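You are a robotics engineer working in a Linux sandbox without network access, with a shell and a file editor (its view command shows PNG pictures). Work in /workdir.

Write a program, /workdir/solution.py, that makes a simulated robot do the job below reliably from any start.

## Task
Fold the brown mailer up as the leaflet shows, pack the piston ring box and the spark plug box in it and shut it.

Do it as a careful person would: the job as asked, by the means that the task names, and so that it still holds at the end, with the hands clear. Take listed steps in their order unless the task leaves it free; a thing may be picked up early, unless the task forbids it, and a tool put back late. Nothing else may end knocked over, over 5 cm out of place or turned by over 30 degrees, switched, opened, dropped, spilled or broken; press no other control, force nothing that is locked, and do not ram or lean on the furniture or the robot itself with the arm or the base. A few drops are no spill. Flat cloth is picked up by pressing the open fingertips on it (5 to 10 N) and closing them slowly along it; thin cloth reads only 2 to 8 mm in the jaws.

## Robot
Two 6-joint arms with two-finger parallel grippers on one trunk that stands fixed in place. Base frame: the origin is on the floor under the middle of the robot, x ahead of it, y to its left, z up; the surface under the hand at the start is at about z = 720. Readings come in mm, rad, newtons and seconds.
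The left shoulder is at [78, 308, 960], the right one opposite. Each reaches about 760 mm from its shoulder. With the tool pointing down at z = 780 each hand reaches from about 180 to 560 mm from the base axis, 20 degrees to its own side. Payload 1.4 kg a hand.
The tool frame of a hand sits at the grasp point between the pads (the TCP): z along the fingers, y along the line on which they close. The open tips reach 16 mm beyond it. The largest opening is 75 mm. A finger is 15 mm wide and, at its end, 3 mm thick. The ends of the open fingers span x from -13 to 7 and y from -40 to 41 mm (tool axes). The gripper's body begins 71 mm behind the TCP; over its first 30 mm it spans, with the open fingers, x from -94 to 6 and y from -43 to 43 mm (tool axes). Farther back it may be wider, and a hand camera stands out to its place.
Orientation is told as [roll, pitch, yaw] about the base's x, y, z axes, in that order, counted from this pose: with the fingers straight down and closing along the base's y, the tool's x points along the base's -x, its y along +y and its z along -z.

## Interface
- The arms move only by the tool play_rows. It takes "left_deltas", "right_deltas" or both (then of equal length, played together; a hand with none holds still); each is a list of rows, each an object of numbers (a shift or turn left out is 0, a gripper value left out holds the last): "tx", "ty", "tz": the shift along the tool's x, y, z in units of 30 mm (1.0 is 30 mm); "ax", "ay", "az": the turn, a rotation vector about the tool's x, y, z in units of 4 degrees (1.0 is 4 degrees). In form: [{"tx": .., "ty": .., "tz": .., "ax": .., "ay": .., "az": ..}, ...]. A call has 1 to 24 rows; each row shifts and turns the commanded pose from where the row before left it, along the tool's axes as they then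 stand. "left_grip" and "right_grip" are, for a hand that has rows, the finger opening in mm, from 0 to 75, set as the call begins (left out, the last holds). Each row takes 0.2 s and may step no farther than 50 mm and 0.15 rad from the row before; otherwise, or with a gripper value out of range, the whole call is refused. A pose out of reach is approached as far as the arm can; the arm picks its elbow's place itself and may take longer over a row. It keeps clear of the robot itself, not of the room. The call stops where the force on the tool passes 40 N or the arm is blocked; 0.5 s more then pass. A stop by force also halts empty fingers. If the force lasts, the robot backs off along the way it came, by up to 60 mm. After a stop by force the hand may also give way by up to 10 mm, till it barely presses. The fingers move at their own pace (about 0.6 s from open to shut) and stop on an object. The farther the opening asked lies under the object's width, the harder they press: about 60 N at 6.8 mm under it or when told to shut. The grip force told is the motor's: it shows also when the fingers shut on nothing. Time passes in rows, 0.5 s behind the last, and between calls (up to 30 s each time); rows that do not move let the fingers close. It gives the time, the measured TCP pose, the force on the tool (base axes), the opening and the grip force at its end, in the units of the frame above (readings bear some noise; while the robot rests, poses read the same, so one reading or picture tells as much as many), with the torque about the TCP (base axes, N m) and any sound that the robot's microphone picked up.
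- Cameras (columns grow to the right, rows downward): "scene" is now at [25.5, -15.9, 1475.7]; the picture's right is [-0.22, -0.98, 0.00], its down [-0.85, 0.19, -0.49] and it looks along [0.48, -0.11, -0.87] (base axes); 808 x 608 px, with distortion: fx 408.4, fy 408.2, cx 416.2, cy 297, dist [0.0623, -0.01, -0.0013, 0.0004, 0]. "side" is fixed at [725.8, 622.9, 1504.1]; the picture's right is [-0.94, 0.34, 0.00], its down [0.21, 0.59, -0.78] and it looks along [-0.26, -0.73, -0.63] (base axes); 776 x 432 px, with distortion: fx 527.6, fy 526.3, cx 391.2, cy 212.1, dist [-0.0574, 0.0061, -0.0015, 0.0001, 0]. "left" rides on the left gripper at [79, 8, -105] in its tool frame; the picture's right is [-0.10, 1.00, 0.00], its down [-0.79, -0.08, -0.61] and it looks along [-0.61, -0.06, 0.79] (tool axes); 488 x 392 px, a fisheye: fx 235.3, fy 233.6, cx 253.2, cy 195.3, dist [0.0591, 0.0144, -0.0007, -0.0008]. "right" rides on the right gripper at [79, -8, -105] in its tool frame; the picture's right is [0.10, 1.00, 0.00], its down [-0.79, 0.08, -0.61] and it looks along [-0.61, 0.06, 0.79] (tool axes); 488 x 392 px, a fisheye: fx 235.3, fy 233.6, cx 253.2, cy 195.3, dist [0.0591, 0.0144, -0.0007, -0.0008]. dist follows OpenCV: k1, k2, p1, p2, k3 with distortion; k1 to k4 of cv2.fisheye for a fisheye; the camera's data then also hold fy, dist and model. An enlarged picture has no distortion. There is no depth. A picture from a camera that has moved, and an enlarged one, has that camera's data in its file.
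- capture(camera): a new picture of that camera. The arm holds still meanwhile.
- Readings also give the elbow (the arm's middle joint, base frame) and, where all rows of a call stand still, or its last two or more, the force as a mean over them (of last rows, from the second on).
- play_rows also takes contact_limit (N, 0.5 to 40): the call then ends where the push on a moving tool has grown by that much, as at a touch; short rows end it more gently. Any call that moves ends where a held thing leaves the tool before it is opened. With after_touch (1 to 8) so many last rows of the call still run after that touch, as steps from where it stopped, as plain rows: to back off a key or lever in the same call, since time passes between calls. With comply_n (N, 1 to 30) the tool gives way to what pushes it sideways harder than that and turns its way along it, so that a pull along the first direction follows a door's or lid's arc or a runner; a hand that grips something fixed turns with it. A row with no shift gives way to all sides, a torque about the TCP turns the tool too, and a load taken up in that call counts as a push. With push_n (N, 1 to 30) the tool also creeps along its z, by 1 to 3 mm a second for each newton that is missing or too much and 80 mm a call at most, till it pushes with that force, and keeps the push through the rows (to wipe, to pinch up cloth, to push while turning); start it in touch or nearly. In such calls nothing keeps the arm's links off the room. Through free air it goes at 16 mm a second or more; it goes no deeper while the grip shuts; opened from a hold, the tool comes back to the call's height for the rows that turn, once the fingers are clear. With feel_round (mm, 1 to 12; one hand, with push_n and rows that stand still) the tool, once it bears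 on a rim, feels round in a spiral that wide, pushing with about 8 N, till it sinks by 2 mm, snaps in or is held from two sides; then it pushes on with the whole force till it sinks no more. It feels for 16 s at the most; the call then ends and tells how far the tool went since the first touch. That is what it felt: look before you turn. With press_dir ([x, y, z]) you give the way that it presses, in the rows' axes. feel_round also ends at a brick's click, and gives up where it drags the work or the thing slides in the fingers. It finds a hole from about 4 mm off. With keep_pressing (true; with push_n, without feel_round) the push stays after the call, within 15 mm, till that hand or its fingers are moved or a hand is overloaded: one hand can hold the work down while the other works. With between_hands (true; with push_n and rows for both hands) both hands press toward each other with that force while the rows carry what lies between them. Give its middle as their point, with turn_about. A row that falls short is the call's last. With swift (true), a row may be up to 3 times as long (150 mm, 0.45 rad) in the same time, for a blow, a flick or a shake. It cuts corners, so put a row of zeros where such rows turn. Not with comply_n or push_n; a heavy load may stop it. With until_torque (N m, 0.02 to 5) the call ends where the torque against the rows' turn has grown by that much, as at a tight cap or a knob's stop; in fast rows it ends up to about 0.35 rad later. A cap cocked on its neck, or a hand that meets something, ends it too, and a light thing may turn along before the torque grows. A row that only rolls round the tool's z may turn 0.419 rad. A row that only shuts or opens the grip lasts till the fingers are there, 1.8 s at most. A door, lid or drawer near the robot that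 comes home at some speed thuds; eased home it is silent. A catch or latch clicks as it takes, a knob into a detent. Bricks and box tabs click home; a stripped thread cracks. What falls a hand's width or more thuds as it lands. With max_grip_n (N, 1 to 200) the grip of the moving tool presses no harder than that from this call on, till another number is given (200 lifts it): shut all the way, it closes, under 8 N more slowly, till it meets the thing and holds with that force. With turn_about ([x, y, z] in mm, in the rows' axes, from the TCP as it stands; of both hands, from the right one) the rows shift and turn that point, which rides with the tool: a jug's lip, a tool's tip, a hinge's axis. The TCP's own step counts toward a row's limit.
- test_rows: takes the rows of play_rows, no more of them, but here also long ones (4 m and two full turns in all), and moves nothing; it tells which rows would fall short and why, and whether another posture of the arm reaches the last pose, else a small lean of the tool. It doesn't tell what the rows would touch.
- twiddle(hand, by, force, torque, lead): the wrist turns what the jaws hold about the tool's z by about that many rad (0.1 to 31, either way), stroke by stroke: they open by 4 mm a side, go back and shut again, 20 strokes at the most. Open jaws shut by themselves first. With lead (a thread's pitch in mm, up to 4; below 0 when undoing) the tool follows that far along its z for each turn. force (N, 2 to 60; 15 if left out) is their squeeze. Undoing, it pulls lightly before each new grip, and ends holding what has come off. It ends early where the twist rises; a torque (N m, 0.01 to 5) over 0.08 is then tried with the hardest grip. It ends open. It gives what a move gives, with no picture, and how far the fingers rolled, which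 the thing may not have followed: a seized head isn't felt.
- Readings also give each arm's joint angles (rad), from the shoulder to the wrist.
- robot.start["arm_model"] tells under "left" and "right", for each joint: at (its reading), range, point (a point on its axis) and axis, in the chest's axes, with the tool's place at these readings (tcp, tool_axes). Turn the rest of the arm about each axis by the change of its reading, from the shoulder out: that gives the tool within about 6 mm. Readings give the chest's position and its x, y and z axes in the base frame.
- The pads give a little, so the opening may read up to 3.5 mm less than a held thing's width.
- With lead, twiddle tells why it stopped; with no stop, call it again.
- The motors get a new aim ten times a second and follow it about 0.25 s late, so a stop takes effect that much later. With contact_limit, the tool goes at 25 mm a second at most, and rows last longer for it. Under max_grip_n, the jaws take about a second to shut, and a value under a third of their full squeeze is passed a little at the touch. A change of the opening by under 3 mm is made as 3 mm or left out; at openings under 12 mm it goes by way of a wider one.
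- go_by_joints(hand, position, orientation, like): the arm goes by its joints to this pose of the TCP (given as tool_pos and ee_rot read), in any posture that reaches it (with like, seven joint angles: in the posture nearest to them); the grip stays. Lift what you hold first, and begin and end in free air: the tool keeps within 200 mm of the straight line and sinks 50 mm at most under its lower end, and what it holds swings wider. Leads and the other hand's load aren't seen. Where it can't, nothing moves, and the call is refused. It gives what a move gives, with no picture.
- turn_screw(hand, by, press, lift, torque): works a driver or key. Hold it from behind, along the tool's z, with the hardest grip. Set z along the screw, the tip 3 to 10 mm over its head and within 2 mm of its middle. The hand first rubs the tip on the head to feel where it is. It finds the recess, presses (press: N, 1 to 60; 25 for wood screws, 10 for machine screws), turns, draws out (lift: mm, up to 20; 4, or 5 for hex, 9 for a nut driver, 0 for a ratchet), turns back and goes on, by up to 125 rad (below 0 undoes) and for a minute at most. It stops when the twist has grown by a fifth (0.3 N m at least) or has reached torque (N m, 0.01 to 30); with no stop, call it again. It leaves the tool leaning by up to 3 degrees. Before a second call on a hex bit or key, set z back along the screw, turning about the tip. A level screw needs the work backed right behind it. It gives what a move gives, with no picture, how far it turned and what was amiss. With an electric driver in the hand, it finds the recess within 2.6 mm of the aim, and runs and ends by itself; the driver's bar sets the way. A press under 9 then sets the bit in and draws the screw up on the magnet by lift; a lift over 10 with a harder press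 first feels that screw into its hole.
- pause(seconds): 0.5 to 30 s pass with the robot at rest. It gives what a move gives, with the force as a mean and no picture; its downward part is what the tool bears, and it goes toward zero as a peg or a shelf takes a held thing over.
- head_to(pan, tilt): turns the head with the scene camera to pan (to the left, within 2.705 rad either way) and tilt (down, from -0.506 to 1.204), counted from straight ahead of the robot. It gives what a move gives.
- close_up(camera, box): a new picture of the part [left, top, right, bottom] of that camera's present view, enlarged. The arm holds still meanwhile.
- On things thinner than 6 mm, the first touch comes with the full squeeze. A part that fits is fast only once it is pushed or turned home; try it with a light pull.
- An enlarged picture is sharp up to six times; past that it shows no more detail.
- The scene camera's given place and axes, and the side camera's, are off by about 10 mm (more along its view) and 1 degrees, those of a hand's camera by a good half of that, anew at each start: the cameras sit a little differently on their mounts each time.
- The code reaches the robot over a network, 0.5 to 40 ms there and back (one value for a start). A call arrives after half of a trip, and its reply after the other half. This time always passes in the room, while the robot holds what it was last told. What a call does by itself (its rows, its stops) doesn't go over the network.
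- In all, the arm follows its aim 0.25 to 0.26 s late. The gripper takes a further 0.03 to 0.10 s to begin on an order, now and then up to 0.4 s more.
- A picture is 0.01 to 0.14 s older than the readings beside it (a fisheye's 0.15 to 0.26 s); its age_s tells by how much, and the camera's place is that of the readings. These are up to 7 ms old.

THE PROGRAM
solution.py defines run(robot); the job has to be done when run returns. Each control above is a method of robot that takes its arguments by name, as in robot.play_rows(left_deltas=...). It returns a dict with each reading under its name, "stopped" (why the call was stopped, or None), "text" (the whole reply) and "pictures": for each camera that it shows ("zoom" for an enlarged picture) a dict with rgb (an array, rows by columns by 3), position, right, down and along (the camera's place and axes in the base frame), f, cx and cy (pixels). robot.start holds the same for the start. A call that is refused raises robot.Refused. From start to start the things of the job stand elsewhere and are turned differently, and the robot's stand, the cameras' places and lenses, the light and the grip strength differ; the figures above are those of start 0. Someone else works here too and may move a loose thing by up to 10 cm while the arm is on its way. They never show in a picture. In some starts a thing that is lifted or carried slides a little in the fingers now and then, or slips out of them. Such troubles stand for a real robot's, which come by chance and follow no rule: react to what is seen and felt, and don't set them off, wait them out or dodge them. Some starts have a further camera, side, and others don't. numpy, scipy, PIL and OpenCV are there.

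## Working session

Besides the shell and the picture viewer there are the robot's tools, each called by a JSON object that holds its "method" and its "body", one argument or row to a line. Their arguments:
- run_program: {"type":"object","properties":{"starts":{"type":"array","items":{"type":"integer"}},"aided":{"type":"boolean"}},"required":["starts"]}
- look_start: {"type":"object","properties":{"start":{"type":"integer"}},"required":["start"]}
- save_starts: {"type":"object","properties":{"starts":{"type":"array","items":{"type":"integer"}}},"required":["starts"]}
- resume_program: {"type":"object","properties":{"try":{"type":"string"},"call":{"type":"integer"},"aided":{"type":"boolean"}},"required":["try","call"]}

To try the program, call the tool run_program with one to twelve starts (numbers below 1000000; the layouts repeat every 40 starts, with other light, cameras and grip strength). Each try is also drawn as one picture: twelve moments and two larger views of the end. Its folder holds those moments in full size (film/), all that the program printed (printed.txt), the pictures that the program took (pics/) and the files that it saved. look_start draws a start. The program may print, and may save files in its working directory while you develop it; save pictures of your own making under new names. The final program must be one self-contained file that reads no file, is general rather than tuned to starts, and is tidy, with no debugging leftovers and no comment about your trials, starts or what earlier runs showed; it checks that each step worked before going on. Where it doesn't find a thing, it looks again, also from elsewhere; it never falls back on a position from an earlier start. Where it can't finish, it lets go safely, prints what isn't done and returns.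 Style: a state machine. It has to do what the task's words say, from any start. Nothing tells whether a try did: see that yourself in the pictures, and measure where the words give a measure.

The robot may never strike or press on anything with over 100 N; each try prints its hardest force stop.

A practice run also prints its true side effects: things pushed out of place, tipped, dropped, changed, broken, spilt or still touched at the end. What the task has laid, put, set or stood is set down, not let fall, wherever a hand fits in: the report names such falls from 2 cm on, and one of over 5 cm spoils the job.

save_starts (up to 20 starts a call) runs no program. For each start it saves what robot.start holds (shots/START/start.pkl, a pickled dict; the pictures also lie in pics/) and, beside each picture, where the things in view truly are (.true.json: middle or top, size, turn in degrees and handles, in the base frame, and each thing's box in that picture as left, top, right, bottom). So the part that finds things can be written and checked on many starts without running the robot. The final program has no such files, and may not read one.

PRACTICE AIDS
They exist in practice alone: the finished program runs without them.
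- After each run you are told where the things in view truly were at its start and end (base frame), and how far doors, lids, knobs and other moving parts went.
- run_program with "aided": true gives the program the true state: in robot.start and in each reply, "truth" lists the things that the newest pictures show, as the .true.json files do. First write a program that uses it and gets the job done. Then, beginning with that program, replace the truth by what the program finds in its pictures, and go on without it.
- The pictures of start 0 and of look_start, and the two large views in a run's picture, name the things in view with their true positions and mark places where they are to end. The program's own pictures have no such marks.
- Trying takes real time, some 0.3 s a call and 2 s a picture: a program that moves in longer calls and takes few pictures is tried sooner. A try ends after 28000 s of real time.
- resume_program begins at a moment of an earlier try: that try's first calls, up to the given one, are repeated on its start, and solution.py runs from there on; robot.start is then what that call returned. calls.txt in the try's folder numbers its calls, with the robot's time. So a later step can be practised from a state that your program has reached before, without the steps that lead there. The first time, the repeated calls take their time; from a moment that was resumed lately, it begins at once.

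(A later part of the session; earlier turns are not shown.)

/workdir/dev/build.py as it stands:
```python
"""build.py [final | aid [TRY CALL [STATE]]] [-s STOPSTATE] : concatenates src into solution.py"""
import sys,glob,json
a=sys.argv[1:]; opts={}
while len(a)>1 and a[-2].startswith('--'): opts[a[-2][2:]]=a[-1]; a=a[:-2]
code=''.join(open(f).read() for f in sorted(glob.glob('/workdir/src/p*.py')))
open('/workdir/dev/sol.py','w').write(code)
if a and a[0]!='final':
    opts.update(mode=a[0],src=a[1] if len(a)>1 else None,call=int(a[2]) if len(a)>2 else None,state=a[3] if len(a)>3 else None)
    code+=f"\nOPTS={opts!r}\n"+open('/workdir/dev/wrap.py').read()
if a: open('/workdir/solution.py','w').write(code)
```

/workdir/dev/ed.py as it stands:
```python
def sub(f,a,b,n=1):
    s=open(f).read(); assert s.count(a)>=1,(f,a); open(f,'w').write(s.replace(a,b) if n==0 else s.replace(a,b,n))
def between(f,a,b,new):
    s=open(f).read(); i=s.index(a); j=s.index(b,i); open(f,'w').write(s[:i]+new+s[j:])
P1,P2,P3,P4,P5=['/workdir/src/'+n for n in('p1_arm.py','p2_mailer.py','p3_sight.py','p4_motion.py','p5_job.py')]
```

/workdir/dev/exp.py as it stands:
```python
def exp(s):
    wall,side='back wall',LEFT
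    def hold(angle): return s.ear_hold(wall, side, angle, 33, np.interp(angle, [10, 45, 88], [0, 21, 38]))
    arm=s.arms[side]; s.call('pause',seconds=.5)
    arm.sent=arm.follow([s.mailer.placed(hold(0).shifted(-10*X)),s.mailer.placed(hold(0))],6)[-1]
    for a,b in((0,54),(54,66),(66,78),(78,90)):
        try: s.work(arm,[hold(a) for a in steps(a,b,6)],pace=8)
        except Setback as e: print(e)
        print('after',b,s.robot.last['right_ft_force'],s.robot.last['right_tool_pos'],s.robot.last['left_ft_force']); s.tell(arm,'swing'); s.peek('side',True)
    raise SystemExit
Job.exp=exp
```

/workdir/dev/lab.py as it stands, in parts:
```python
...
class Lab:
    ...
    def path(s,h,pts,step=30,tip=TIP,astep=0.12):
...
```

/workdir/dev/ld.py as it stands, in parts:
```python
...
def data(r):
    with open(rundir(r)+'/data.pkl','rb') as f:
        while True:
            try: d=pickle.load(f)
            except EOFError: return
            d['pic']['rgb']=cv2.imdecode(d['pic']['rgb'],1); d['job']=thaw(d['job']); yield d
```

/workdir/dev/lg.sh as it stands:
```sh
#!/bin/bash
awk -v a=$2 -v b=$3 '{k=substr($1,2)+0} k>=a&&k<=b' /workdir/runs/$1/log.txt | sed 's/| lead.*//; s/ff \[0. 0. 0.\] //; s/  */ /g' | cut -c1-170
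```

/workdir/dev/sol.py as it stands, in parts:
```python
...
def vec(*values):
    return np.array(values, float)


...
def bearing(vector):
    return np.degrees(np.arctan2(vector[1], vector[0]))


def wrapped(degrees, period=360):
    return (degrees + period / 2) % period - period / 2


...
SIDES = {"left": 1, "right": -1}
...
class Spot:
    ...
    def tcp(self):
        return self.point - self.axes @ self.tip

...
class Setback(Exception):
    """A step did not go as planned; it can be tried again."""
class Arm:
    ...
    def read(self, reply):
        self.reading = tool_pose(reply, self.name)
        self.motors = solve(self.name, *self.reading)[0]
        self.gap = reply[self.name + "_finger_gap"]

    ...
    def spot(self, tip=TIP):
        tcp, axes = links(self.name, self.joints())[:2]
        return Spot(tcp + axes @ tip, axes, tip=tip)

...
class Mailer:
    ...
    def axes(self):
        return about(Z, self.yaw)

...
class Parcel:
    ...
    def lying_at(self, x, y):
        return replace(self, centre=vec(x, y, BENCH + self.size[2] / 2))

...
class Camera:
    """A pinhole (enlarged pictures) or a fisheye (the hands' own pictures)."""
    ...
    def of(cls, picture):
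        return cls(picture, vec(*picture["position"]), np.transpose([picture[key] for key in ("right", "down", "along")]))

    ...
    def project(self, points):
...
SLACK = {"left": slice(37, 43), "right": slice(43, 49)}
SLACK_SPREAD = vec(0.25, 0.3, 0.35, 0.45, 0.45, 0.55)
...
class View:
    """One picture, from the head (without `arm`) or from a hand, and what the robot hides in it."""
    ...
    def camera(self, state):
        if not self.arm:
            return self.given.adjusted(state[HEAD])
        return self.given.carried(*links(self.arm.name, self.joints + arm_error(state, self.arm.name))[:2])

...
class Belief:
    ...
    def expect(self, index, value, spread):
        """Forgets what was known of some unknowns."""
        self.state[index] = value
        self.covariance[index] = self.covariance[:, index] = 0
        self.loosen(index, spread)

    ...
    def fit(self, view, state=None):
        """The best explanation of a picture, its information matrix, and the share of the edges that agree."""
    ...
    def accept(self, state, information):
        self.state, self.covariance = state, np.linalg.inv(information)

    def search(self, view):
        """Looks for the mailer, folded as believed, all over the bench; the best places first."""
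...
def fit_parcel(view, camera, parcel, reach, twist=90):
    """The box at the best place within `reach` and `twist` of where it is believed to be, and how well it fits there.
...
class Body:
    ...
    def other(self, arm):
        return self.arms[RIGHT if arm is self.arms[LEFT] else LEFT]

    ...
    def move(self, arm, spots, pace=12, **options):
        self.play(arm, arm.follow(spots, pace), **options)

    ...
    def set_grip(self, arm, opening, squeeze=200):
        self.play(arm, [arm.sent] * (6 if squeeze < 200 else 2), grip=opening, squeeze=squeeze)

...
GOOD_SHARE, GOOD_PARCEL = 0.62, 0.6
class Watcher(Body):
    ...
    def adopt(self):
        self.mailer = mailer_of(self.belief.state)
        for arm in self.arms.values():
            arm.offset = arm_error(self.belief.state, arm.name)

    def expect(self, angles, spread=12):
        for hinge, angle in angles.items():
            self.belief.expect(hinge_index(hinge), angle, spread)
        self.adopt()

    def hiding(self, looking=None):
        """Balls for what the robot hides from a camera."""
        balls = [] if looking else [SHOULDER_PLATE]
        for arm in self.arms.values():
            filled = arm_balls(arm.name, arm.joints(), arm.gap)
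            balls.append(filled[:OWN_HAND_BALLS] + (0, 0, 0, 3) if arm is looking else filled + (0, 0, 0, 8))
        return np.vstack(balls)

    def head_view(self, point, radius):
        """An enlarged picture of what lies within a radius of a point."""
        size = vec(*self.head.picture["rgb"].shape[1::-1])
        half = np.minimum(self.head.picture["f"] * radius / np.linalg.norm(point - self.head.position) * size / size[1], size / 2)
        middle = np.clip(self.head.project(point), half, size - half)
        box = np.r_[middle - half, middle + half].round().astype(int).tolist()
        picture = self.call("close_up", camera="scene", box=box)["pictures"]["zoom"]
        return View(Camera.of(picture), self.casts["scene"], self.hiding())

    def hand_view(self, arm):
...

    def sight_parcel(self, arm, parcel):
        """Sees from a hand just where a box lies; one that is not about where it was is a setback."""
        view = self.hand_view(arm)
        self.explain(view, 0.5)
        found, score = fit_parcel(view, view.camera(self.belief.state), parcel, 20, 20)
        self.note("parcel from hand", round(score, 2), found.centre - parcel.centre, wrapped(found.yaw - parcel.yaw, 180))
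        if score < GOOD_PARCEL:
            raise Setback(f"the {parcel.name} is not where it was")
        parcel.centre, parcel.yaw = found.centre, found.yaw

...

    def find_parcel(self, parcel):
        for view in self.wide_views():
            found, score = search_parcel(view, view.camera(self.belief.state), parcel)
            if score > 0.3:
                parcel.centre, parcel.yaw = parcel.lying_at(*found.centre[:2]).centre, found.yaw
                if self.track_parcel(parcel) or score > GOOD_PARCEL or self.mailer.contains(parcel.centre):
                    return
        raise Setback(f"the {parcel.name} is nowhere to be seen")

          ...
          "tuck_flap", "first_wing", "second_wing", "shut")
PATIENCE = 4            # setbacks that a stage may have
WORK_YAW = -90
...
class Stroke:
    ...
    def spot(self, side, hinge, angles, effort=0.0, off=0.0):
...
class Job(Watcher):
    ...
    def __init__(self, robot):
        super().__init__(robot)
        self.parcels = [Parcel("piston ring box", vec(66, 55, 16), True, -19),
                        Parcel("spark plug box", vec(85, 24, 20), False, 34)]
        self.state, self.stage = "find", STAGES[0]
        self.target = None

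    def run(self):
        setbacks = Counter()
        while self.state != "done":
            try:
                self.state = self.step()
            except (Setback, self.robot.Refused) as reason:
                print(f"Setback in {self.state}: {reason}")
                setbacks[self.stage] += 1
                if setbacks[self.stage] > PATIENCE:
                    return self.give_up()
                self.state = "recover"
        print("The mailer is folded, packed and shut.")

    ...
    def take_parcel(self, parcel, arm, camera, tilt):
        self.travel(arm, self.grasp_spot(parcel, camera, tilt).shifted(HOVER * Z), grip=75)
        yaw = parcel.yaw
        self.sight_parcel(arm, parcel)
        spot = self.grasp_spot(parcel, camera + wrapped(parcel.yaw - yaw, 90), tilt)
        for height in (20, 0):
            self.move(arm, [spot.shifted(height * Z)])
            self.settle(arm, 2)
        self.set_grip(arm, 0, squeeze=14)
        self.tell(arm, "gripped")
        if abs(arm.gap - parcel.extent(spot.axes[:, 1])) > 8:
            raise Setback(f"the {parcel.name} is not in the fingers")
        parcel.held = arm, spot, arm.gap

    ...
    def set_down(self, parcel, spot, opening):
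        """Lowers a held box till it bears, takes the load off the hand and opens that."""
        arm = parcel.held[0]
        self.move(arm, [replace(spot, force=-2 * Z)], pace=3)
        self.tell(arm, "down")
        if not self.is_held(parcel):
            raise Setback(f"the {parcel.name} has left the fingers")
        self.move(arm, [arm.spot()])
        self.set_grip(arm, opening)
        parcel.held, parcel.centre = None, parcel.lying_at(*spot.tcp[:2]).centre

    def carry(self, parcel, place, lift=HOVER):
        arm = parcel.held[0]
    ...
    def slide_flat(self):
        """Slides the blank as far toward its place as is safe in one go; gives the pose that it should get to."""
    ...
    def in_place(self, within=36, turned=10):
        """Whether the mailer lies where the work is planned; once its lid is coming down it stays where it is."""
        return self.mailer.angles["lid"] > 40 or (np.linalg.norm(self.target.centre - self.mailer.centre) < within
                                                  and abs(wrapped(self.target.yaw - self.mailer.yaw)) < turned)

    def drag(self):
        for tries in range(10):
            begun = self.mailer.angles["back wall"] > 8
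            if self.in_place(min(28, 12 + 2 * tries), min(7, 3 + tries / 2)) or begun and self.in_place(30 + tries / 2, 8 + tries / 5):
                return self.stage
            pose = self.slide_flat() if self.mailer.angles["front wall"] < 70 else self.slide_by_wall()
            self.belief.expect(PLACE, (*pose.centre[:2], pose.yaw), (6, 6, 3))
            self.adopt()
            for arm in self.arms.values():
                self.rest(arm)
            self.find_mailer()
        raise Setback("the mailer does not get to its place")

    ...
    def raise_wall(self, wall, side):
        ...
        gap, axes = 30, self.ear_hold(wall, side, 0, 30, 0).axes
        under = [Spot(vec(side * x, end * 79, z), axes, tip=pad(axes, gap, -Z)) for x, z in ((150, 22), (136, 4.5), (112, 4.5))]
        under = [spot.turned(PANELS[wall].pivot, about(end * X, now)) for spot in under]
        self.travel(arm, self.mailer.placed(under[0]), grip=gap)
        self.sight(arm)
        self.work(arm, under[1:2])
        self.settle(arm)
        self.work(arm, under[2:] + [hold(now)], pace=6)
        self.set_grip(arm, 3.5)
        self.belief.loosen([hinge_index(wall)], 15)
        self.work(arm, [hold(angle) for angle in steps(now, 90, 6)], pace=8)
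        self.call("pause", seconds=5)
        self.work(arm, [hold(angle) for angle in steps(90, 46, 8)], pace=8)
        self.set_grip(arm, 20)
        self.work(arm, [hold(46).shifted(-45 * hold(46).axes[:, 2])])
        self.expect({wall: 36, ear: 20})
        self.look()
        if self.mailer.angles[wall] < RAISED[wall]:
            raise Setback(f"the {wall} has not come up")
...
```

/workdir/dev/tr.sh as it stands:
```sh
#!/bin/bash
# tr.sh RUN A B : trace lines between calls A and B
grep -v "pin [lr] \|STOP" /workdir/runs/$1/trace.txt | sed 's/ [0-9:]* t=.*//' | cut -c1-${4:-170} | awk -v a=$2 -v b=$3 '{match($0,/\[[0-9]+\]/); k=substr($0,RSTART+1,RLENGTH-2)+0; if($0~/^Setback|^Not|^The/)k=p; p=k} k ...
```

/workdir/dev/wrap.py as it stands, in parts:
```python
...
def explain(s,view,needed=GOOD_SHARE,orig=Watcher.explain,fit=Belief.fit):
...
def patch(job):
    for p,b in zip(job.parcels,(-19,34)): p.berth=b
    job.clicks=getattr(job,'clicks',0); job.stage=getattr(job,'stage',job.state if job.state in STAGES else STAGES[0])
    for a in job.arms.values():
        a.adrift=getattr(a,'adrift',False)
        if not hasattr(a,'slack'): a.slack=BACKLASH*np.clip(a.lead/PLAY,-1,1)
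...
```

```bash
cd /workdir; cat > dev/t_rw.py <<'EOF'
import re,glob,sys
for d in sorted(sum((glob.glob(f'/workdir/runs/{p}_start*') for p in sys.argv[1:]),[])):
    try: L=open(d+'/log.txt').read().split('\n'); T=open(d+'/trace.txt').read().split('\n')
    except: continue
    for i,l in enumerate(L):
        if re.search(r'n1[56] goal \[ *-?104\.2 +-?36\.3',l):
            n=int(l[1:l.index(']')]); g0=re.search(r' g ([\d.]+) ([\d.]+)',L[i-1]); g1=re.search(r' g ([\d.]+) ([\d.]+)',l)
            after=[t for t in T if re.match(r'\[(\d+)\] LOOK',t) and int(t[1:t.index(']')])>n][0]; before=[t for t in T if re.match(r'\[(\d+)\] LOOK',t) and int(t[1:t.index(']')])<n][-1]
            stop=[t for t in T if re.match(r' +\[(\d+)\] STOP',t) and 0<=int(t[t.index('[')+1:t.index(']')])-n<4]
            print(d[14:],n,g0[1],g0[2],'->',g1[1],g1[2],[('F' if 'limit' in s else 'L')+str(int(s[s.index('[')+1:s.index(']')])-n) for s in stop],re.search(r'box \S+ \S+',before)[0],'=>',after[after.index('box'):][:50])
EOF
python3 dev/t_rw.py 081
```

```text
081_start1 163 4.0 0.4 -> 4.2 10.5 ['L2'] box 390,9,0 -94 => box 391,9,0 -94 t0 | B=43 lbe=23
081_start1 232 3.1 1.4 -> 5.9 3.0 ['F0'] box 390,9,0 -94 => box 405,5,0 -100 t0 | lfe=22
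081_start10 160 4.1 0.6 -> 4.4 10.8 ['L2'] box 402,-32,0 -92 => box 401,-32,0 -93 t0 | B=43 lbe=27
081_start10 218 4.1 0.1 -> 4.4 10.0 ['L2'] box 400,-32,0 -92 => box 398,-32,0 -90 t0 | F=45[43] B=67 lfe=22 lbe=-3
081_start12 118 4.0 0.4 -> 4.9 12.8 ['L2'] box 413,-7,0 -91 => box 412,-8,0 -91 t0 | B=42[40] lbe=24
081_start12 180 3.0 1.5 -> 5.2 14.6 ['L2'] box 412,-8,0 -91 => box 412,-7,0 -91 t0 | F=44 B=66 lfe=22 lbe=-4 rbe=
081_start13 139 4.1 0.3 -> 5.2 11.6 ['L2'] box 405,1,0 -93 => box 404,1,0 -93 t0 | B=41 lbe=22
081_start13 200 4.1 0.0 -> 5.2 9.9 ['L2'] box 402,1,0 -92 => box 402,1,0 -92 t0 | F=44 B=66[64] lfe=23 lbe=-3 r
081_start16 122 3.1 1.0 -> 2.2 36.9 ['F0'] box 403,4,0 -91 => box 388,1,0 -85 t0 | 
081_start16 181 3.0 1.0 -> 6.5 26.3 ['L2'] box 387,0,0 -85 => box 387,1,0 -83 t0 | F=39[37] B=67 lfe=22 lbe=-3 r
081_start19 157 3.2 1.9 -> 4.6 10.3 ['L2'] box 410,-102,0 -93 => box 410,-102,0 -93 t0 | B=43 rbe=18
081_start21 112 3.2 1.5 -> 5.1 13.9 ['L2'] box 413,1,0 -87 => box 413,1,0 -87 t0 | B=41 lbe=19
081_start21 172 3.8 0.4 -> 7.4 29.0 ['L2'] box 412,0,0 -86 => box 413,1,0 -86 t0 | F=37 B=66 lfe=23 lbe=-5 rbe=-
081_start22 146 3.1 1.4 -> 3.1 21.5 ['F0'] box 399,-34,0 -92 => box 400,-39,14 -89 t15 | 
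081_start22 212 3.1 0.9 -> 4.3 4.8 ['L2'] box 385,-34,3 -91 => box 386,-33,0 -92 t0 | B=43 lbe=25
081_start22 270 3.1 2.0 -> 4.7 46.7 ['L2'] box 386,-33,0 -92 => box 384,-33,0 -89 t0 | F=40 B=67 lfe=21 lbe=-3 li=
081_start29 110 3.2 2.1 -> 4.3 5.2 ['L2'] box 402,6,0 -94 => box 402,5,0 -95 t0 | B=44 lbe=18
081_start29 165 4.1 0.8 -> 7.8 32.2 ['L2'] box 401,5,0 -95 => box 402,5,0 -94 t0 | F=36 B=66 lfe=21 lbe=-3 rbe=-
081_start4 127 4.0 0.3 -> 5.2 9.9 ['L2'] box 399,12,0 -90 => box 397,13,0 -90 t0 | B=42 lbe=25
081_start4 184 4.0 0.1 -> 2.5 49.6 ['L2'] box 397,13,0 -90 => box 396,12,0 -88 t0 | F=44 B=67 lfe=22 lbe=-3 rbe=
081_start5 119 4.1 0.8 -> 6.0 13.8 ['L2'] box 391,13,0 -91 => box 392,13,0 -93 t0 | B=41 lbe=26
081_start5 179 4.1 0.7 -> 3.6 35.8 [] box 391,13,0 -93 => box 391,13,0 -92 t0 | F=44 B=66 lfe=18 lbe=-3 rbe=
081_start8 118 3.0 1.4 -> 4.6 7.0 ['L2'] box 396,16,0 -90 => box 395,17,0 -91 t0 | B=42 lbe=22
081_start8 175 4.2 0.3 -> 3.0 34.2 ['F0'] box 394,17,0 -90 => box 392,20,0 -88 t0 | lfe=17
```

```bash
cd /workdir; dev/tr.sh 081_start1 224 300 150 | grep -v leg | head -20; echo; dev/tr.sh 081_start8 167 260 150 | head -14; python3 - <<'EOF'
import cv2,glob,numpy as np
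ims=[cv2.imread(f) for f in ['/workdir/runs/081_start1/v224_front_wall_scene.jpg','/workdir/runs/081_start1/v241_recover_scene.jpg','/workdir/runs/081_start22/v155_recover_scene.jpg']]
cv2.imwrite('/workdir/view/a.png',np.hstack([cv2.resize(i,(560,420)) for i in ims]))
EOF
```

```text
[224] LOOK 0.93 box 390,9,0 -94 t0 | B=65 lfe=21 lbe=-3 rbe=-10
Setback in front_wall: stopped in row 16 (right hand): the force on the tool passed its limit at 40 N (the readings are from after the stop); the comm
== [232] recover
[241] LOOK 0.30 box 405,5,0 -100 t0 | lfe=22
[241] LOOK 0.90 box 405,5,0 -100 t0 | lfe=22
== [243] park
== [243] drag
[256] LOOK 0.86 box 401,10,1 -92 t0 | lfe=22
[257] LOOK 0.90 box 401,10,1 -92 t0 | lfe=22
== [257] front_wall
   [267] pushed l goal [-118.4  -63.1   13.7] miss [ 0.8 -1.8 -0.8] F [-0.9  0.3  0.6] gap 0.0 43.5
[268] peek pushed box 401,10,1 -92 t0 | F=34 lfe=-4 lbe=-3 rbe=-10
[270] LOOK 0.86 box 401,10,1 -92 t0 | F=34 lfe=7 lbe=-3 rbe=-10
   [274] pushed l goal [ 20.  -13.5  24.4] miss [-2.3  2.3 -5. ] F [-3.  -4.3  7.1] gap 0.0 43.9
[275] peek pushed box 410,10,1 -94 t0 | F=138 B=65 lbe=-3 rfe=-3 rbe=-10
[278] LOOK 0.90 box 410,10,1 -94 t0 | F=82 B=65 lfe=3 rbe=-10
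== [278] left_ears
   [283] pushed l goal [-54.6 -31.1  31.9] miss [2.3 2.3 0.7] F [-0.2 -0.5  0.4] gap 0.0 43.9
[284] peek pushed box 410,10,1 -94 t0 | F=74 B=65 lfe=147 lbe=-3 rbe=-10
[287] LOOK 0.90 box 409,10,1 -94 t0 | F=74 lfe=88 lbe=-3 rbe=-10

[167] LOOK 0.90 box 394,17,0 -90 t0 | B=65 lfe=15 lbe=-3 rbe=-10
Setback in front_wall: stopped in row 13 (right hand): the force on the tool passed its limit at 40 N (the readings are from after the stop); the comm
== [175] recover
[184] LOOK 0.88 box 392,20,0 -88 t0 | lfe=17
== [186] park
== [186] drag
== [186] front_wall
   [196] pushed l goal [-118.2  -66.2    9.2] miss [ 0.5 -2.5 -1.2] F [0.3 0.8 1.8] gap 0.0 41.1
[197] peek pushed box 392,20,1 -88 t0 | F=19 lbe=-3 rbe=-10
[199] LOOK 0.88 box 392,20,1 -88 t0 | F=19 lfe=7 lbe=-3 rbe=-10
   [203] pushed l goal [ 20.  -13.5  24.4] miss [-3.4  1.6 -6.1] F [-3.6 -4.9  7. ] gap 0.0 41.0
[204] peek pushed box 397,20,0 -90 t0 | F=138 B=69 lfe=-3 lbe=-3 rfe=-4 rbe=-10
[207] LOOK 0.86 box 397,20,1 -90 t0 | F=84 B=69 lfe=-1[7] rbe=-10
== [207] left_ears
```

View /workdir/view/a.png

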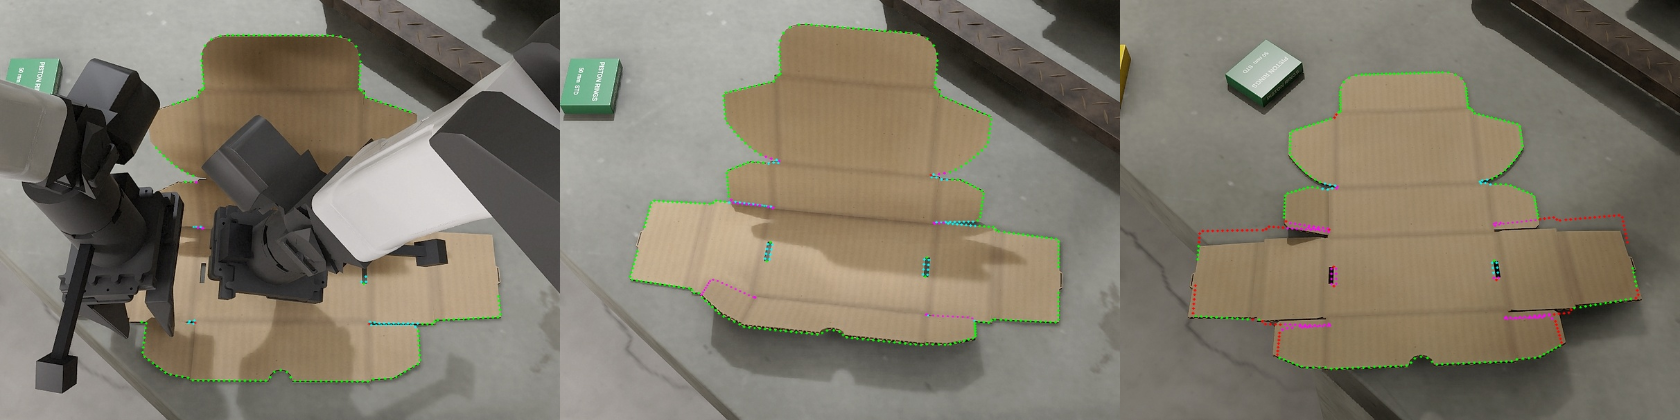

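```bash
cd /workdir; grep -n "^def \|^class " src/p3_sight.py; sed -n '/^def fit_parcel/,/^def find_bench_edge/p' src/p3_sight.py; sed -n '/^class Parcel/,$p' src/p2_mailer.py
```

```text
5:class Camera:
48:def sample(image, pixels):
54:def profiles(image, pixels, normals, offsets):
58:def smooth(picture):
62:def colour_cast(picture):
69:def best_offsets(strengths, slopes, offsets, spreads):
81:def robust_step(jacobian, misses, weights, scales, prior, away):
91:def finger_outline():
101:def fit_mount(camera):
119:def blank_edges():
142:def lineage(name):
155:def hinge_index(name):
159:def mailer_of(state):
164:def arm_error(state, name):
168:class Shape:
185:def screened(eye, points, balls):
193:class Edges:
205:class View:
291:class Belief:
381:def cuboid_edges():
393:def tint(colours, parcel):
399:def parcel_scores(view, camera, parcel, places, width):
416:def fit_parcel(view, camera, parcel, reach, twist=90):
432:def bench_grid(cell, height=0.0):
436:def search_parcel(view, camera, parcel):
447:def find_bench_edge(view, camera, on_bench):
def fit_parcel(view, camera, parcel, reach, twist=90):
    """The box at the best place within `reach` and `twist` of where it is believed to be, and how well it fits there.

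    A hand's camera is near enough to tell by the box's size how high it lies, too.
    """
    place, ray = vec(*parcel.centre, parcel.yaw), parcel.centre - camera.position
    scale, moves = camera.picture["f"] / np.linalg.norm(ray), np.eye(4)
    moves[2, :3] = ray / ray[2] * bool(view.arm)
    for span, step, rise, swing, notch in ((reach, 4, 6, twist, 10), (4, 1.5, 6, 10, 3.5), (1.5, 0.5, 2, 3, 1)):
        shifts, rises = steps(-span, span, step), steps(-rise, rise, 1.5 * step) if view.arm else [0]
        places = place + np.array(list(product(shifts, shifts, rises, steps(-swing, swing, notch)))) @ moves
        scores = parcel_scores(view, camera, parcel, places, max(1.3, 0.8 * step * scale))
        place = places[scores.argmax()]
    return replace(parcel, centre=place[:3], yaw=place[3]), scores.max()


def bench_grid(cell, height=0.0):
    return np.stack(np.meshgrid(np.arange(-150, 1050, cell), np.arange(-800, 600, cell), BENCH + height), -1)[:, :, 0]


def search_parcel(view, camera, parcel):
    """The best fit of a box among the patches of its colour on the bench."""
    grid = bench_grid(2, parcel.size[2] / 2)
    own = (tint(sample(view.colours, camera.project(grid)), parcel) > 0.5) & camera.sees(grid) & (grid[..., 0] < 900)
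    count, _, sizes, middles = cv2.connectedComponentsWithStats(cv2.dilate(own.astype(np.uint8), np.ones((5, 5))))
    patches = sorted(range(1, count), key=lambda patch: -sizes[patch, cv2.CC_STAT_AREA])[:4]
    fits = [fit_parcel(view, camera, replace(parcel, centre=grid[int(middles[patch, 1]), int(middles[patch, 0])]), 28)
            for patch in patches if sizes[patch, cv2.CC_STAT_AREA] > 60]
    return max(fits, key=lambda fit: fit[1], default=(parcel, 0))


def find_bench_edge(view, camera, on_bench):
class Parcel:
    """One of the two boxes to be packed; its yaw is the bearing of its length."""
    name: str
    size: np.ndarray
    green: bool
    berth: float            # where along X it is to lie in the mailer
    centre: np.ndarray = None
    yaw: float = 0.0
    held: tuple = None      # while it is carried: the arm, where that took it, and the fingers' gap
    packed: bool = False

    def lying_at(self, x, y):
        return replace(self, centre=vec(x, y, BENCH + self.size[2] / 2))

    def extent(self, direction):
        """How long the box is along a direction."""
        return abs(direction @ about(Z, self.yaw)) @ self.size

    def ball(self):
        """One ball that holds the box however it is turned."""
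        return vec(*self.centre[:2], BENCH, np.linalg.norm(self.size[:2]) / 2)[None]

    def balls(self):
        spans = (self.size - self.size[2]) / 2
        grid = np.array(list(product(*(steps(-span, span, 14) for span in spans))))
        return np.c_[grid @ about(Z, self.yaw).T + self.centre, np.full(len(grid), 0.75 * self.size[2])]

    def gap_to(self, balls):
        if self.centre is None:
            return np.inf
        outside = np.maximum(abs((balls[:, :3] - self.centre) @ about(Z, self.yaw)) - self.size / 2, 0)
        return (np.linalg.norm(outside, axis=1) - balls[:, 3]).min()
```

```bash
cd /workdir; cat dev/ld.py; cat dev/t_boxes.py | head -40
```

```text
import sys,glob; sys.path.insert(0,'/workdir/dev')
OPTS={}
exec(''.join(open(f).read() for f in sorted(glob.glob('/workdir/src/p*.py')))); exec(open('/workdir/dev/wrap.py').read().replace('def run(','def run_('))
def rundir(r): return sorted(glob.glob('/workdir/runs/*'))[-1] if r=='last' else glob.glob(f'/workdir/runs/{r}*')[0]
def data(r):
    with open(rundir(r)+'/data.pkl','rb') as f:
        while True:
            try: d=pickle.load(f)
            except EOFError: return
            d['pic']['rgb']=cv2.imdecode(d['pic']['rgb'],1); d['job']=thaw(d['job']); yield d
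import sys; from ld import *
for run in sys.argv[1:]:
    print('---',run); last={}
    for d in data(run):
        for k in('piston ring box','spark plug box'):
            t=d['truth'].get(k)
            if t:
                v=(tuple(np.round(t['centre'])),round(t['yaw']),t.get('tilt'))
                if last.get(k)!=v: print(d['n'],d['state'],d['kw'].get('camera'),k[:5],*[int(x) for x in v[0]],v[1:],'| bel',[(None if p.centre is None else p.centre.round(),round(p.yaw)) for p in d['job'].parcels if p.name==k][0]); last[k]=v
```

```bash
cd /workdir/dev; cat > t_yaw.py <<'EOF'
import sys; from ld import *
H=[];S=[]
for run in sys.argv[1:]:
    for d in data(run):
        j=d['job']; cam=d['kw'].get('camera')
        if d['state'] not in('park','pack','recover','find'): continue
        p=j.parcels[0]; t=d['truth'].get(p.name)
        if not t or p.centre is None or p.held or p.packed or np.linalg.norm(np.subtract(t['centre'],p.centre))>20: continue
        if cam in SIDES:
            a=[a for a in j.arms.values() if a.name==cam][0]
            if np.linalg.norm(a.goal.point-p.centre)>70: continue
            j.belief.expect(SLACK[a.name], 0, SLACK_SPREAD); j.adopt()
            v=View(replace(j.mounts[a.name][0], picture=d['pic']), j.casts[a.name], j.hiding(a), a); j.explain=lambda *a:None
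            st,inf,sh=j.belief.fit(v)
            if sh>.5: j.belief.accept(st,inf)
        elif d['name']=='close_up':
            c=Camera.of(d['pic'])
            if np.linalg.norm(c.project(p.centre)-vec(*d['pic']['rgb'].shape[1::-1])/2)>40 or d['kw']['box'][2]-d['kw']['box'][0]>200: continue
            v=View(c,j.casts['scene'],j.hiding()); p=p.lying_at(*p.centre[:2])
        else: continue
        sc=[fit_parcel(v,v.camera(j.belief.state),replace(p,yaw=t['yaw']+o),20,20)[1] for o in(0,90)]
        (H if cam in SIDES else S).append((round(sc[0]-sc[1],2),round(sc[0],2),run[-2:],d['n']))
print('hand',len(H),sorted(H)[:8]); print('head',len(S),sorted(S)[:10])
EOF
OMP_NUM_THREADS=1 python3 t_yaw.py $(ls ../runs | grep '^081') 2>&1 | sed 's/np.float[0-9]*//g' | tail -4
```

```text
hand 27 [((0.02), (0.73), '22', 48), ((0.26), (1.17), '12', 445), ((0.31), (1.11), '29', 380), ((0.34), (1.14), '29', 416), ((0.35), (1.34), '13', 41), ((0.36), (1.19), '13', 438), ((0.36), (1.21), '10', 417), ((0.36), (1.21), 't5', 399)]
head 70 [((0.03), (0.6), '12', 440), ((0.05), (0.61), '12', 464), ((0.06), (0.62), '12', 50), ((0.06), (0.62), '12', 233), ((0.07), (0.61), '12', 469), ((0.07), (0.62), '12', 471), ((0.08), (0.61), '12', 442), ((0.11), (0.67), '12', 35), ((0.2), (0.67), '22', 42), ((0.25), (0.75), '22', 57)]
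```

```bash
cd /workdir; cat > /tmp/e2.py <<'EOF'
import sys; sys.path.insert(0,'/workdir/dev')
from ed import *
between(P4,'    def sight_parcel(self','    def find_parcel','''    def refit(self, view, parcel, reach):
        """A box as a view shows it, and how well; a large turn is believed only where it fits clearly better."""
        near, turned = (fit_parcel(view, view.camera(self.belief.state), parcel, reach, twist) for twist in (20, 90))
        return turned if turned[1] > near[1] + 0.1 else near

    def sight_parcel(self, arm, parcel):
        """Sees from a hand just where a box lies; one that is not about as it was believed is a setback."""
        view = self.hand_view(arm)
        self.explain(view, 0.5)
        found, score = self.refit(view, parcel, 20)
        turned = wrapped(found.yaw - parcel.yaw, 180)
        self.note("parcel from hand", round(score, 2), found.centre - parcel.centre, turned)
        if score < GOOD_PARCEL:
            raise Setback(f"the {parcel.name} is not where it was")
        parcel.centre, parcel.yaw = found.centre, found.yaw
        if abs(turned) > 35:
            raise Setback(f"the {parcel.name} is turned another way")

    def track_parcel(self, parcel):
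        """Whether the head sees a box about where it is believed to be."""
        if parcel.centre is None:
            return False
        found, score = self.refit(self.head_view(parcel.centre, 130), parcel.lying_at(*parcel.centre[:2]), 24)
        if score > GOOD_PARCEL:
            parcel.centre, parcel.yaw = found.centre, found.yaw
        return score > GOOD_PARCEL

''')
sub(P5,'''        arm = parcel.held[0]
        self.move(arm, [replace(spot, force=-2 * Z)], pace=3)''','''        arm, taken, _ = parcel.held
        self.move(arm, [replace(spot, force=-2 * Z)], pace=3)''')
sub(P5,'''        parcel.held, parcel.centre = None, parcel.lying_at(*spot.tcp[:2]).centre
''','''        parcel.held, parcel.centre = None, parcel.lying_at(*spot.tcp[:2]).centre
        parcel.yaw += bearing(spot.axes[:, 1]) - bearing(taken.axes[:, 1])
''')
sub(P5,'camera + wrapped(parcel.yaw - yaw, 90), tilt)','camera + wrapped(parcel.yaw - yaw, 180), tilt)')
sub(P5,'''        self.set_grip(arm, 3.5)
''','''        self.set_grip(arm, 3.5)
        self.move(self.other(arm), [replace(self.other(arm).goal, force=-14 * Z)])
''')
sub(P5,'''        self.target = None

    def run(self):
        setbacks = Counter()
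''','''        self.target = None
        self.setbacks = Counter()

    def run(self):
''')
sub(P5,'''                setbacks[self.stage] += 1
                if setbacks[self.stage] > PATIENCE:''','''                self.setbacks[self.stage] += 1
                if self.setbacks[self.stage] > PATIENCE:''')
sub(P5,'PATIENCE = 4 ','PATIENCE = 5 ')
between(P5,'    def drag(self):','            pose = self.slide_flat()','''    def drag(self):
        """Slides the mailer to its place; one that is begun may stay a little off, unless its stage keeps failing."""
        lenient = self.mailer.angles["back wall"] > 8 and self.setbacks[self.stage] < 2
        for tries in range(10):
            if self.in_place(min(28, 12 + 2 * tries), min(7, 3 + tries / 2)) or lenient and self.in_place(30, 8):
                return self.stage
''')
sub('/workdir/dev/wrap.py',"    job.clicks=getattr","    job.setbacks=Counter()\n    job.clicks=getattr")
EOF
python3 /tmp/e2.py; : > dev/exp.py; grep -n "GOOD_PARCEL" src/*.py | head -3; dev/tr.sh 081_start12 430 475 170 | head -30
```

```text
src/p4_motion.py:204:GOOD_SHARE, GOOD_PARCEL = 0.62, 0.6
src/p4_motion.py:331:        if score < GOOD_PARCEL:
src/p4_motion.py:342:        if score > GOOD_PARCEL:
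[436] LOOK 0.82 box 426,7,0 -94 t0 | 
== [436] pack
[439] LOOK 0.82 box 426,7,0 -94 t0 | 
[445] sight l 0.00 corr [0. 0. 0.]
   [445] parcel from hand 0.93 [ -5.9  20.6 -14. ] -1.0
   [454] gripped l goal [-384.9  -68.    -6.3] miss [  1.2  -7.5 -10.5] F [ 6.1 -0.4 20.3] gap 65.3 11.5
Setback in pack: the piston ring box is not in the fingers
== [454] recover
[461] LOOK 0.82 box 426,7,0 -94 t0 | 
== [465] park
== [465] drag
== [465] pack
[468] LOOK 0.82 box 426,7,0 -94 t0 | 
   [474] parcel from hand 1.37 [4.6 4.  2.7] -1.0
```

```bash
cd /workdir; dev/tr.sh 081_start4 232 300 150; dev/lg.sh 081_start4 255 275 | cut -c1-130; ls runs/081_start4/ | grep "v2[5-7]"
```

```text
[233] LOOK 0.91 box 425,14,1 -96 t0 | F=75 lfe=88 lbe=-3 rfe=-5 rbe=-10
   [240] pushed l goal [-53.3  42.4  35.1] miss [-0.8 -0.6 -2.4] F [-2.2 -3.3  0.8] gap 0.0 36.0
[241] peek pushed box 425,14,1 -96 t0 | F=75 B=65 lfe=88 lbe=152 rfe=-5
[244] LOOK 0.90 box 425,14,1 -96 t0 | F=75 lfe=88 lbe=91 rfe=-5 rbe=-10
== [244] right_ears
   [256] pushed r goal [ 54.5 -35.3  34.2] miss [-13.1   9.6   7.6] F [ 2.4 -0.4  0.3] gap 0.0 37.9
[257] peek pushed box 425,14,1 -96 t0 | F=71 B=66 lfe=88 lbe=91 rfe=146 rbe=-10
[260] LOOK 0.89 box 425,14,1 -96 t0 | F=71 lfe=88 lbe=91 rfe=88 rbe=-10
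   [268] pushed r goal [53.3 42.7 35.1] miss [-3.9  4.8  6.2] F [ 2.4 -2.2  1.6] gap 0.0 38.4
[269] peek pushed box 425,14,1 -96 t0 | F=71 B=77 lfe=88 rfe=88
[272] LOOK 0.90 box 425,14,1 -96 t0 | F=71[69] lfe=88 lbe=91 rfe=88
   [278] pushed r goal [53.7 35.9 33.3] miss [-4.1  3.   5.7] F [ 1.9 -2.2  0.8] gap 0.0 38.5
[279] peek pushed box 425,14,1 -96 t0 | F=71 B=78 lfe=88 rfe=88
[282] LOOK 0.90 box 425,14,1 -96 t0 | F=71[69] lfe=88 lbe=91 rfe=88
Setback in right_ears: the right back ear springs back
== [282] recover
[291] LOOK 0.92 box 425,14,1 -96 t0 | lfe=88
== [293] park
== [293] drag
== [293] right_ears
[255] r n24 goal [ 54.5 -35.3 34.2] ff [-0.5 -0.9 -0.2] miss [-22.5 1.4 5.4] rot [ 1.2 0.8 -0. ] F [1.1 0.5 0.3] g 0.0 38.7 
[256] r n4 goal [ 54.5 -35.3 34.2] ff [-0.5 -0.9 -0.2] miss [-13.1 9.6 7.6] rot [ 2.4 2.5 -0.2] F [ 2.4 -0.4 0.3] g 0.0 37.9 
[259] r n13 goal [111.1 -30.3 68.9] miss [-6.2 7.5 6.1] rot [2. 1.7 0.2] F [-2.5 0.7 -1.2] g 0.0 38.8 
[261] r n10 goal [143.7 90.6 40.8] miss [-8.8 8.7 8.2] rot [ 2.2 2. -0.2] F [-1.1 -3.3 1.6] g 0.0 38.3 
[262] sight r 0.86 corr [-0.7 4. 6.5]
[263] r n3 goal [112.9 91.8 24.1] miss [-8.5 9.2 8.3] rot [ 1.9 1.5 -0.2] F [ 0.2 -2.1 1.4] g 0.0 38.9 
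[264] r n1 goal [112.9 91.8 24.1] miss [-0.7 4.4 2.4] rot [1.7 0.8 0.1] F [ 0.9 1.2 -0.4] g 0.0 39.0 
[265] r n1 goal [112.9 91.8 24.1] miss [-7.5 3.4 6. ] rot [-0.6 0.7 -0.8] F [-0.8 0.6 -0.6] g 0.0 38.9 
[266] r n1 goal [112.9 91.8 24.1] miss [-0.2 6.2 -0. ] rot [2.1 0.2 0.2] F [-0.2 2.6 -1.8] g 0.0 38.8 
[267] r n24 goal [53.3 42.7 35.1] ff [-0.5 0.8 -0.4] miss [-11.8 14.2 1. ] rot [-4. -2.9 -9.8] F [ 1.1 -0.2 0.4] g 0.0 38.0 
[268] r n4 goal [53.3 42.7 35.1] ff [-0.5 0.8 -0.4] miss [-3.9 4.8 6.2] rot [ 0.8 1. -0.1] F [ 2.4 -2.2 1.6] g 0.0 38.4 
[271] r n13 goal [115.4 8.7 62.8] miss [-6.5 6.7 6.1] rot [ 1.9 1.4 -0.1] F [-0.9 0.7 -1.3] g 0.0 38.8 
[273] r n20 goal [148.9 74.5 45.3] miss [-8.7 7. 6.9] rot [1.5 1.9 0.1] F [ 0.2 -2.1 1.5] g 0.0 38.7 
[274] sight r 0.81 corr [-0.9 0.3 2.5]
[275] r n3 goal [118.4 77.1 28.3] miss [-8.6 8.4 8.2] rot [1.9 1.6 0. ] F [ 1.7 -1.7 2.2] g 0.0 38.7 
v252_right_ears_right.jpg
v257_pushed_peek.jpg
v260_right_ears_scene.jpg
v262_right_ears_right.jpg
v269_pushed_peek.jpg
v272_right_ears_scene.jpg
v274_right_ears_right.jpg
v279_pushed_peek.jpg
```

```bash
cd /workdir; python3 dev/build.py; cd dev; OMP_NUM_THREADS=1 python3 dryall.py 16 26 2>&1 | tail -12 | cut -c1-220; cd ..; python3 dev/build.py aid --patience 5 --quiet 1; cp -r src src_085
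```

```text
16 e139 [400.  10.] pl>645,300 pl>436,163 pl>645,300 sSHOVE[-6. 80.] sl>648,178 leg119/22 in l in l shut -1 | 327c 2531r 13s 
26 e254 [410. -90.] sl>647,209 sSHOVE[ 3. 30.] sSHOVE[ -3. -30.] sSHOVE[ 3. 30.] sSHOVE[ -3. -30.] sSHOVE[ 3. 30.] sSHOVE[ -3. -30.] sSHOVE[ 3. 30.] | 54c 486r 9s SETBACK park: the boxes are still in the way
```

```bash
cd /workdir/dev; cat dryall.py; cat dry.py 2>/dev/null | head -60
```

```text
"""dryall.py STARTS [--from STATE] [--stop STATE] [--target x,y] [-v]: whole job against a perfect robot with true places"""
import sys; from lay import *
A=sys.argv[1:]; V='-v' in A; A=[a for a in A if a!='-v']; O={}
while len(A)>1 and A[-2].startswith('--'): O[A[-2][2:]]=A[-1]; A=A[:-2]
EDG=json.load(open('/workdir/dev/edges.json'))
class Fake:
    Refused=ZeroDivisionError
    def __init__(s,start): s.start=start; s.n=0; s.rows=0; s.worst={}
    def bind(s,job): s.job=job; s.gaps={a.name:a.gap for a in job.arms.values()}; s.pose={a.name:a.sent for a in job.arms.values()}
    def reply(s):
        r={'stopped':None,'text':'click'}
        for a in s.job.arms.values():
            q=a.wanted-a.bending(a.wanted,a.load); p,R=links(a.name,q)[:2]
            r.update({a.name+'_tool_pos':p,a.name+'_ee_rot':Rotation.from_matrix(R@POINTING_DOWN).as_euler('xyz'),a.name+'_finger_gap':s.gaps[a.name]})
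        return r
    def go_by_joints(s,hand,position,orientation,like): s.pose[hand]=vec(*position),Rotation.from_euler('xyz',orientation).as_matrix()@POINTING_DOWN; return s.reply()
    def play_rows(s,**kw):
        s.n+=1; job=s.job
        for a in job.arms.values():
            if a.name+'_grip' in kw:
                s.gaps[a.name]=g=kw[a.name+'_grip']
                for p in job.parcels:
                    if g==0 and kw['max_grip_n']==14 and np.linalg.norm(p.centre-a.goal.point)<30: s.gaps[a.name]=abs(a.goal.axes[:,1]@about(Z,p.yaw))@p.size; s.cam=(p,p.yaw-bearing(a.goal.axes[:,1]))
                if g==0 and kw['max_grip_n']==40: s.gaps[a.name]=2.5
                if g==75 and getattr(s,'cam',None): s.cam[0].yaw=s.cam[1]+bearing(a.goal.axes[:,1]); s.cam=None
            if a.name+'_deltas' not in kw: continue
            p,R=s.pose[a.name]; mg=tr=og=bk=999; o=job.other(a); ob=arm_balls(o.name,solve(o.name,*s.pose[o.name])[0],s.gaps[o.name]); both=o.name+'_deltas' in kw
            for d in kw[a.name+'_deltas']:
                s.rows+=1; g=lambda k:d.get(k,0); p=p+R@vec(g('tx'),g('ty'),g('tz'))*30; R=R@turn(np.radians(vec(g('ax'),g('ay'),g('az'))*4))
                q,m=solve(a.name,p,R); b=arm_balls(a.name,q,s.gaps[a.name]); mg=min(mg,m); tr=min(tr,gap_to_trunk(b)); og=min(og,999 if both else gap_between(b,ob)); bk=min(bk,job.gap_to_back(b))
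            s.pose[a.name]=p,R; b=arm_balls(a.name,a.wanted,s.gaps[a.name]); z=(b[18:,2]-b[18:,3]).min()-720; mg=min(mg,a.margin(a.goal))
            fr=sys._getframe(); names=[]
            while fr: names.append(fr.f_code.co_name); fr=fr.f_back
            who=next(n for n in names if n not in('play_rows','call','play_together','play','move','work','settle','set_grip','drive'))
            for k,v,lim in(('reach',mg*100,int(O.get('lim',6))),('trunk',tr,8),('arms',og,10),('back',bk,0),('z',z,4)):
                if v<lim:
                    key=(job.state,k,a.name[0],who); s.worst[key]=min(s.worst.get(key,999),round(v))
            if V: print(f"  [{s.n}] {job.state} {who} {a.name[0]} n{len(kw[a.name+'_deltas'])} reach {mg:.2f} trunk {tr:.0f} other {og:.0f} z {z:.0f}",job.mailer.from_base(a.goal.point))
        return s.reply()
    def __getattr__(s,k):
        if k=='cam': raise AttributeError
        return lambda **kw: s.reply()
class FV:
    balls=None
    def camera(s,*a): return None
import ld; G=ld.Job.run.__globals__; G['fit_parcel']=lambda v,c,p,*r:(p,1.)
class Dry(Job):
    def __init__(s,robot,n):
        Body.__init__(s,robot); s.belief=Belief(); s.n=n; T=layout(n); s.log=[]
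        s.parcels=[Parcel(k,vec(*z),g,b,vec(*T[k]['centre']),T[k]['yaw']) for k,z,g,b in(('piston ring box',(66,55,16),True,-19),('spark plug box',(85,24,20),False,34))]
        s.state,s.stage='find',STAGES[0]; s.target=s.pinning=None; m=T['brown mailer']; s.belief.state[PLACE]=*m['centre'][:2],m['yaw']; s.adopt()
    def survey(s):
        for a in s.arms.values(): s.go_by_joints(a,rest_spot(a.name))
        for a in s.arms.values(): s.calibrate(a)
        a,o=EDG[str(s.n)]; s.edge=heading(a),o
    def find(s):
        r=Job.find(s)
        if 'target' in O: x,y,*a=eval(O['target']); s.target=Mailer(vec(x,y,720),a[0] if a else -90)
        return r
    def sight(s,*a,**k):
        if s.state=='shut' and s.mailer.angles['lid']>80: s.expect({'back wall':90})
        return FV()
    def slide_flat(s):
        c=s.mailer; p=Job.slide_flat(s); s.log.append(f'leg{np.linalg.norm(p.centre-c.centre):.0f}/{p.yaw-c.yaw:.0f}'); return p
    def push(s,side,hinge,stroke,aim,goal,e): Job.push(s,side,hinge,stroke,aim,goal,e); s.expect({hinge:80 if 'tuck' in hinge else goal}); 'back ear' in hinge and s.expect({'front wall':70}); hinge=='back wall' and aim>130 and s.expect({'left back ear':-15,'right back ear':-15})
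    def carry(s,p,pl,*a): s.log.append(f"{p.name[0]}{p.held[0].name[0]}>{pl.point[0]:.0f},{pl.point[1]:.0f}"); Job.carry(s,p,pl,*a)
    def shove_nearer(s,p): c=p.centre.copy(); Job.shove_nearer(s,p); s.log.append(p.name[0]+f'SHOVE{(p.centre-c)[:2].round()}')
    def put_in(s,p): s.log.append('in '+p.held[0].name[0]); Job.put_in(s,p)
    def tuck_in(s,side): s.log.append(f'shut {side}'); Job.tuck_in(s,side)
    def look(s):
        if s.state=='shut': s.expect({'lid':90})
for k in('peek','look_at_parcels','tell','note','find_mailer','sight_parcel'): setattr(Dry,k,lambda *a,**k:None)
for n in map(int,A):
    r=Fake(pickle.load(open(f'/workdir/shots/{n}/start.pkl','rb'))); job=Dry(r,n); r.bind(job); t=time.time(); err=''
    try:
        while job.state not in('done',O.get('stop')): job.state=job.step()
    except Setback as e: err=f'SETBACK {job.state}: {e}'
    print(n,f"e{EDG[str(n)][1]:.0f}",job.target and job.target.centre[:2].round(),' '.join(job.log),f'| {r.n}c {r.rows}r {time.time()-t:.0f}s',err)
    if r.worst: print('     ','; '.join(f"{k[0]}/{k[3]} {k[2]} {k[1]} {v}" for k,v in r.worst.items()))
"""dry.py : runs the resumed dev build against a perfect robot that sees nothing new; prints reach and clearance per call"""
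import sys; sys.path.insert(0,'/workdir/dev')
src=open('/workdir/solution.py').read(); exec(src.replace('def run(','def run_('))
job=thaw(pickle.load(open(glob.glob(f"/workdir/runs/{OPTS['src']}*")[0]+'/state.pkl','rb'))[OPTS['call']])
patch(job)
if OPTS['state']: job.state=OPTS['state']
V='-v' in sys.argv
class Fake:
    n=OPTS['call']; last={h+'_ft_force':[0,0,0] for h in('left','right')}; gaps={a.name:a.gap for a in job.arms.values()}; pose={a.name:a.sent for a in job.arms.values()}
    def reply(s):
        r={'stopped':None,'text':''}
        for a in job.arms.values():
            q=a.wanted-a.bending(a.wanted,a.load); p,R=links(a.name,q)[:2]
            r.update({a.name+'_tool_pos':p,a.name+'_ee_rot':Rotation.from_matrix(R@POINTING_DOWN).as_euler('xyz'),a.name+'_finger_gap':s.gaps[a.name],a.name+'_ft_force':[0,0,0],a.name+'_grip_force':0})
        return r
    def play_rows(s,**kw):
        s.n+=1; job.clicks+=1
        for a in job.arms.values():
            if a.name+'_grip' in kw: s.gaps[a.name]=kw[a.name+'_grip']
            if a.name+'_deltas' not in kw: continue
            p,R=s.pose[a.name]; mg=tr=og=999; o=job.other(a); ob=arm_balls(o.name,solve(o.name,*s.pose[o.name])[0],s.gaps[o.name])
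            for d in kw[a.name+'_deltas']:
                g=lambda k:d.get(k,0); p=p+R@vec(g('tx'),g('ty'),g('tz'))*30; R=R@turn(np.radians(vec(g('ax'),g('ay'),g('az'))*4))
                q,m=solve(a.name,p,R); b=arm_balls(a.name,q,s.gaps[a.name]); mg=min(mg,m); tr=min(tr,gap_to_trunk(b)); og=min(og,gap_between(b,ob))
            s.pose[a.name]=p,R; b=arm_balls(a.name,a.wanted,s.gaps[a.name]); z=(b[18:,2]-b[18:,3]).min()-720
            if V or mg<.1 or tr<10 or og<15 or z<8: print(f"  [{s.n}] {a.name[0]} n{len(kw[a.name+'_deltas'])} reach {mg:.2f} trunk {tr:.0f} other {og:.0f} z {z:.0f}",job.mailer.from_base(a.goal.point))
        return s.reply()
    def __getattr__(s,k): return lambda **kw: s.reply()
job.robot=Fake()
for k in('look','peek','sight','look_at_parcels','look_at_parcel','tell','search_mailer','snap','slot'): setattr(type(job),k,lambda *a,**k:None)
class FV:
    def camera(s,*a): return None
Job.sight=lambda *a,**k:FV()
fit_parcel=lambda v,c,p,r:(p,1.)
if hasattr(Job,'crease'):
    c0,r0=Job.push,Job.raise_wall
    def c1(s,side,hinge,stroke,aim,goal,e): c0(s,side,hinge,stroke,aim,goal,e); s.expect({hinge:goal})
    def r1(s,w): r0(s,w); s.expect({w:40})
    Job.push,Job.raise_wall=c1,r1
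    sl=Job.slide
    def s1(s,p): sl(s,p); s.belief.state[PLACE]=*s.target.centre[:2],s.target.yaw; s.adopt()
    Job.slide=s1
t=time.time()
while job.state not in('done',OPTS.get('stop')): print('==',job.state); job.state=job.step()
print('dry ok',job.robot.n-OPTS['call'],'calls',round(time.time()-t,1),'s')
```

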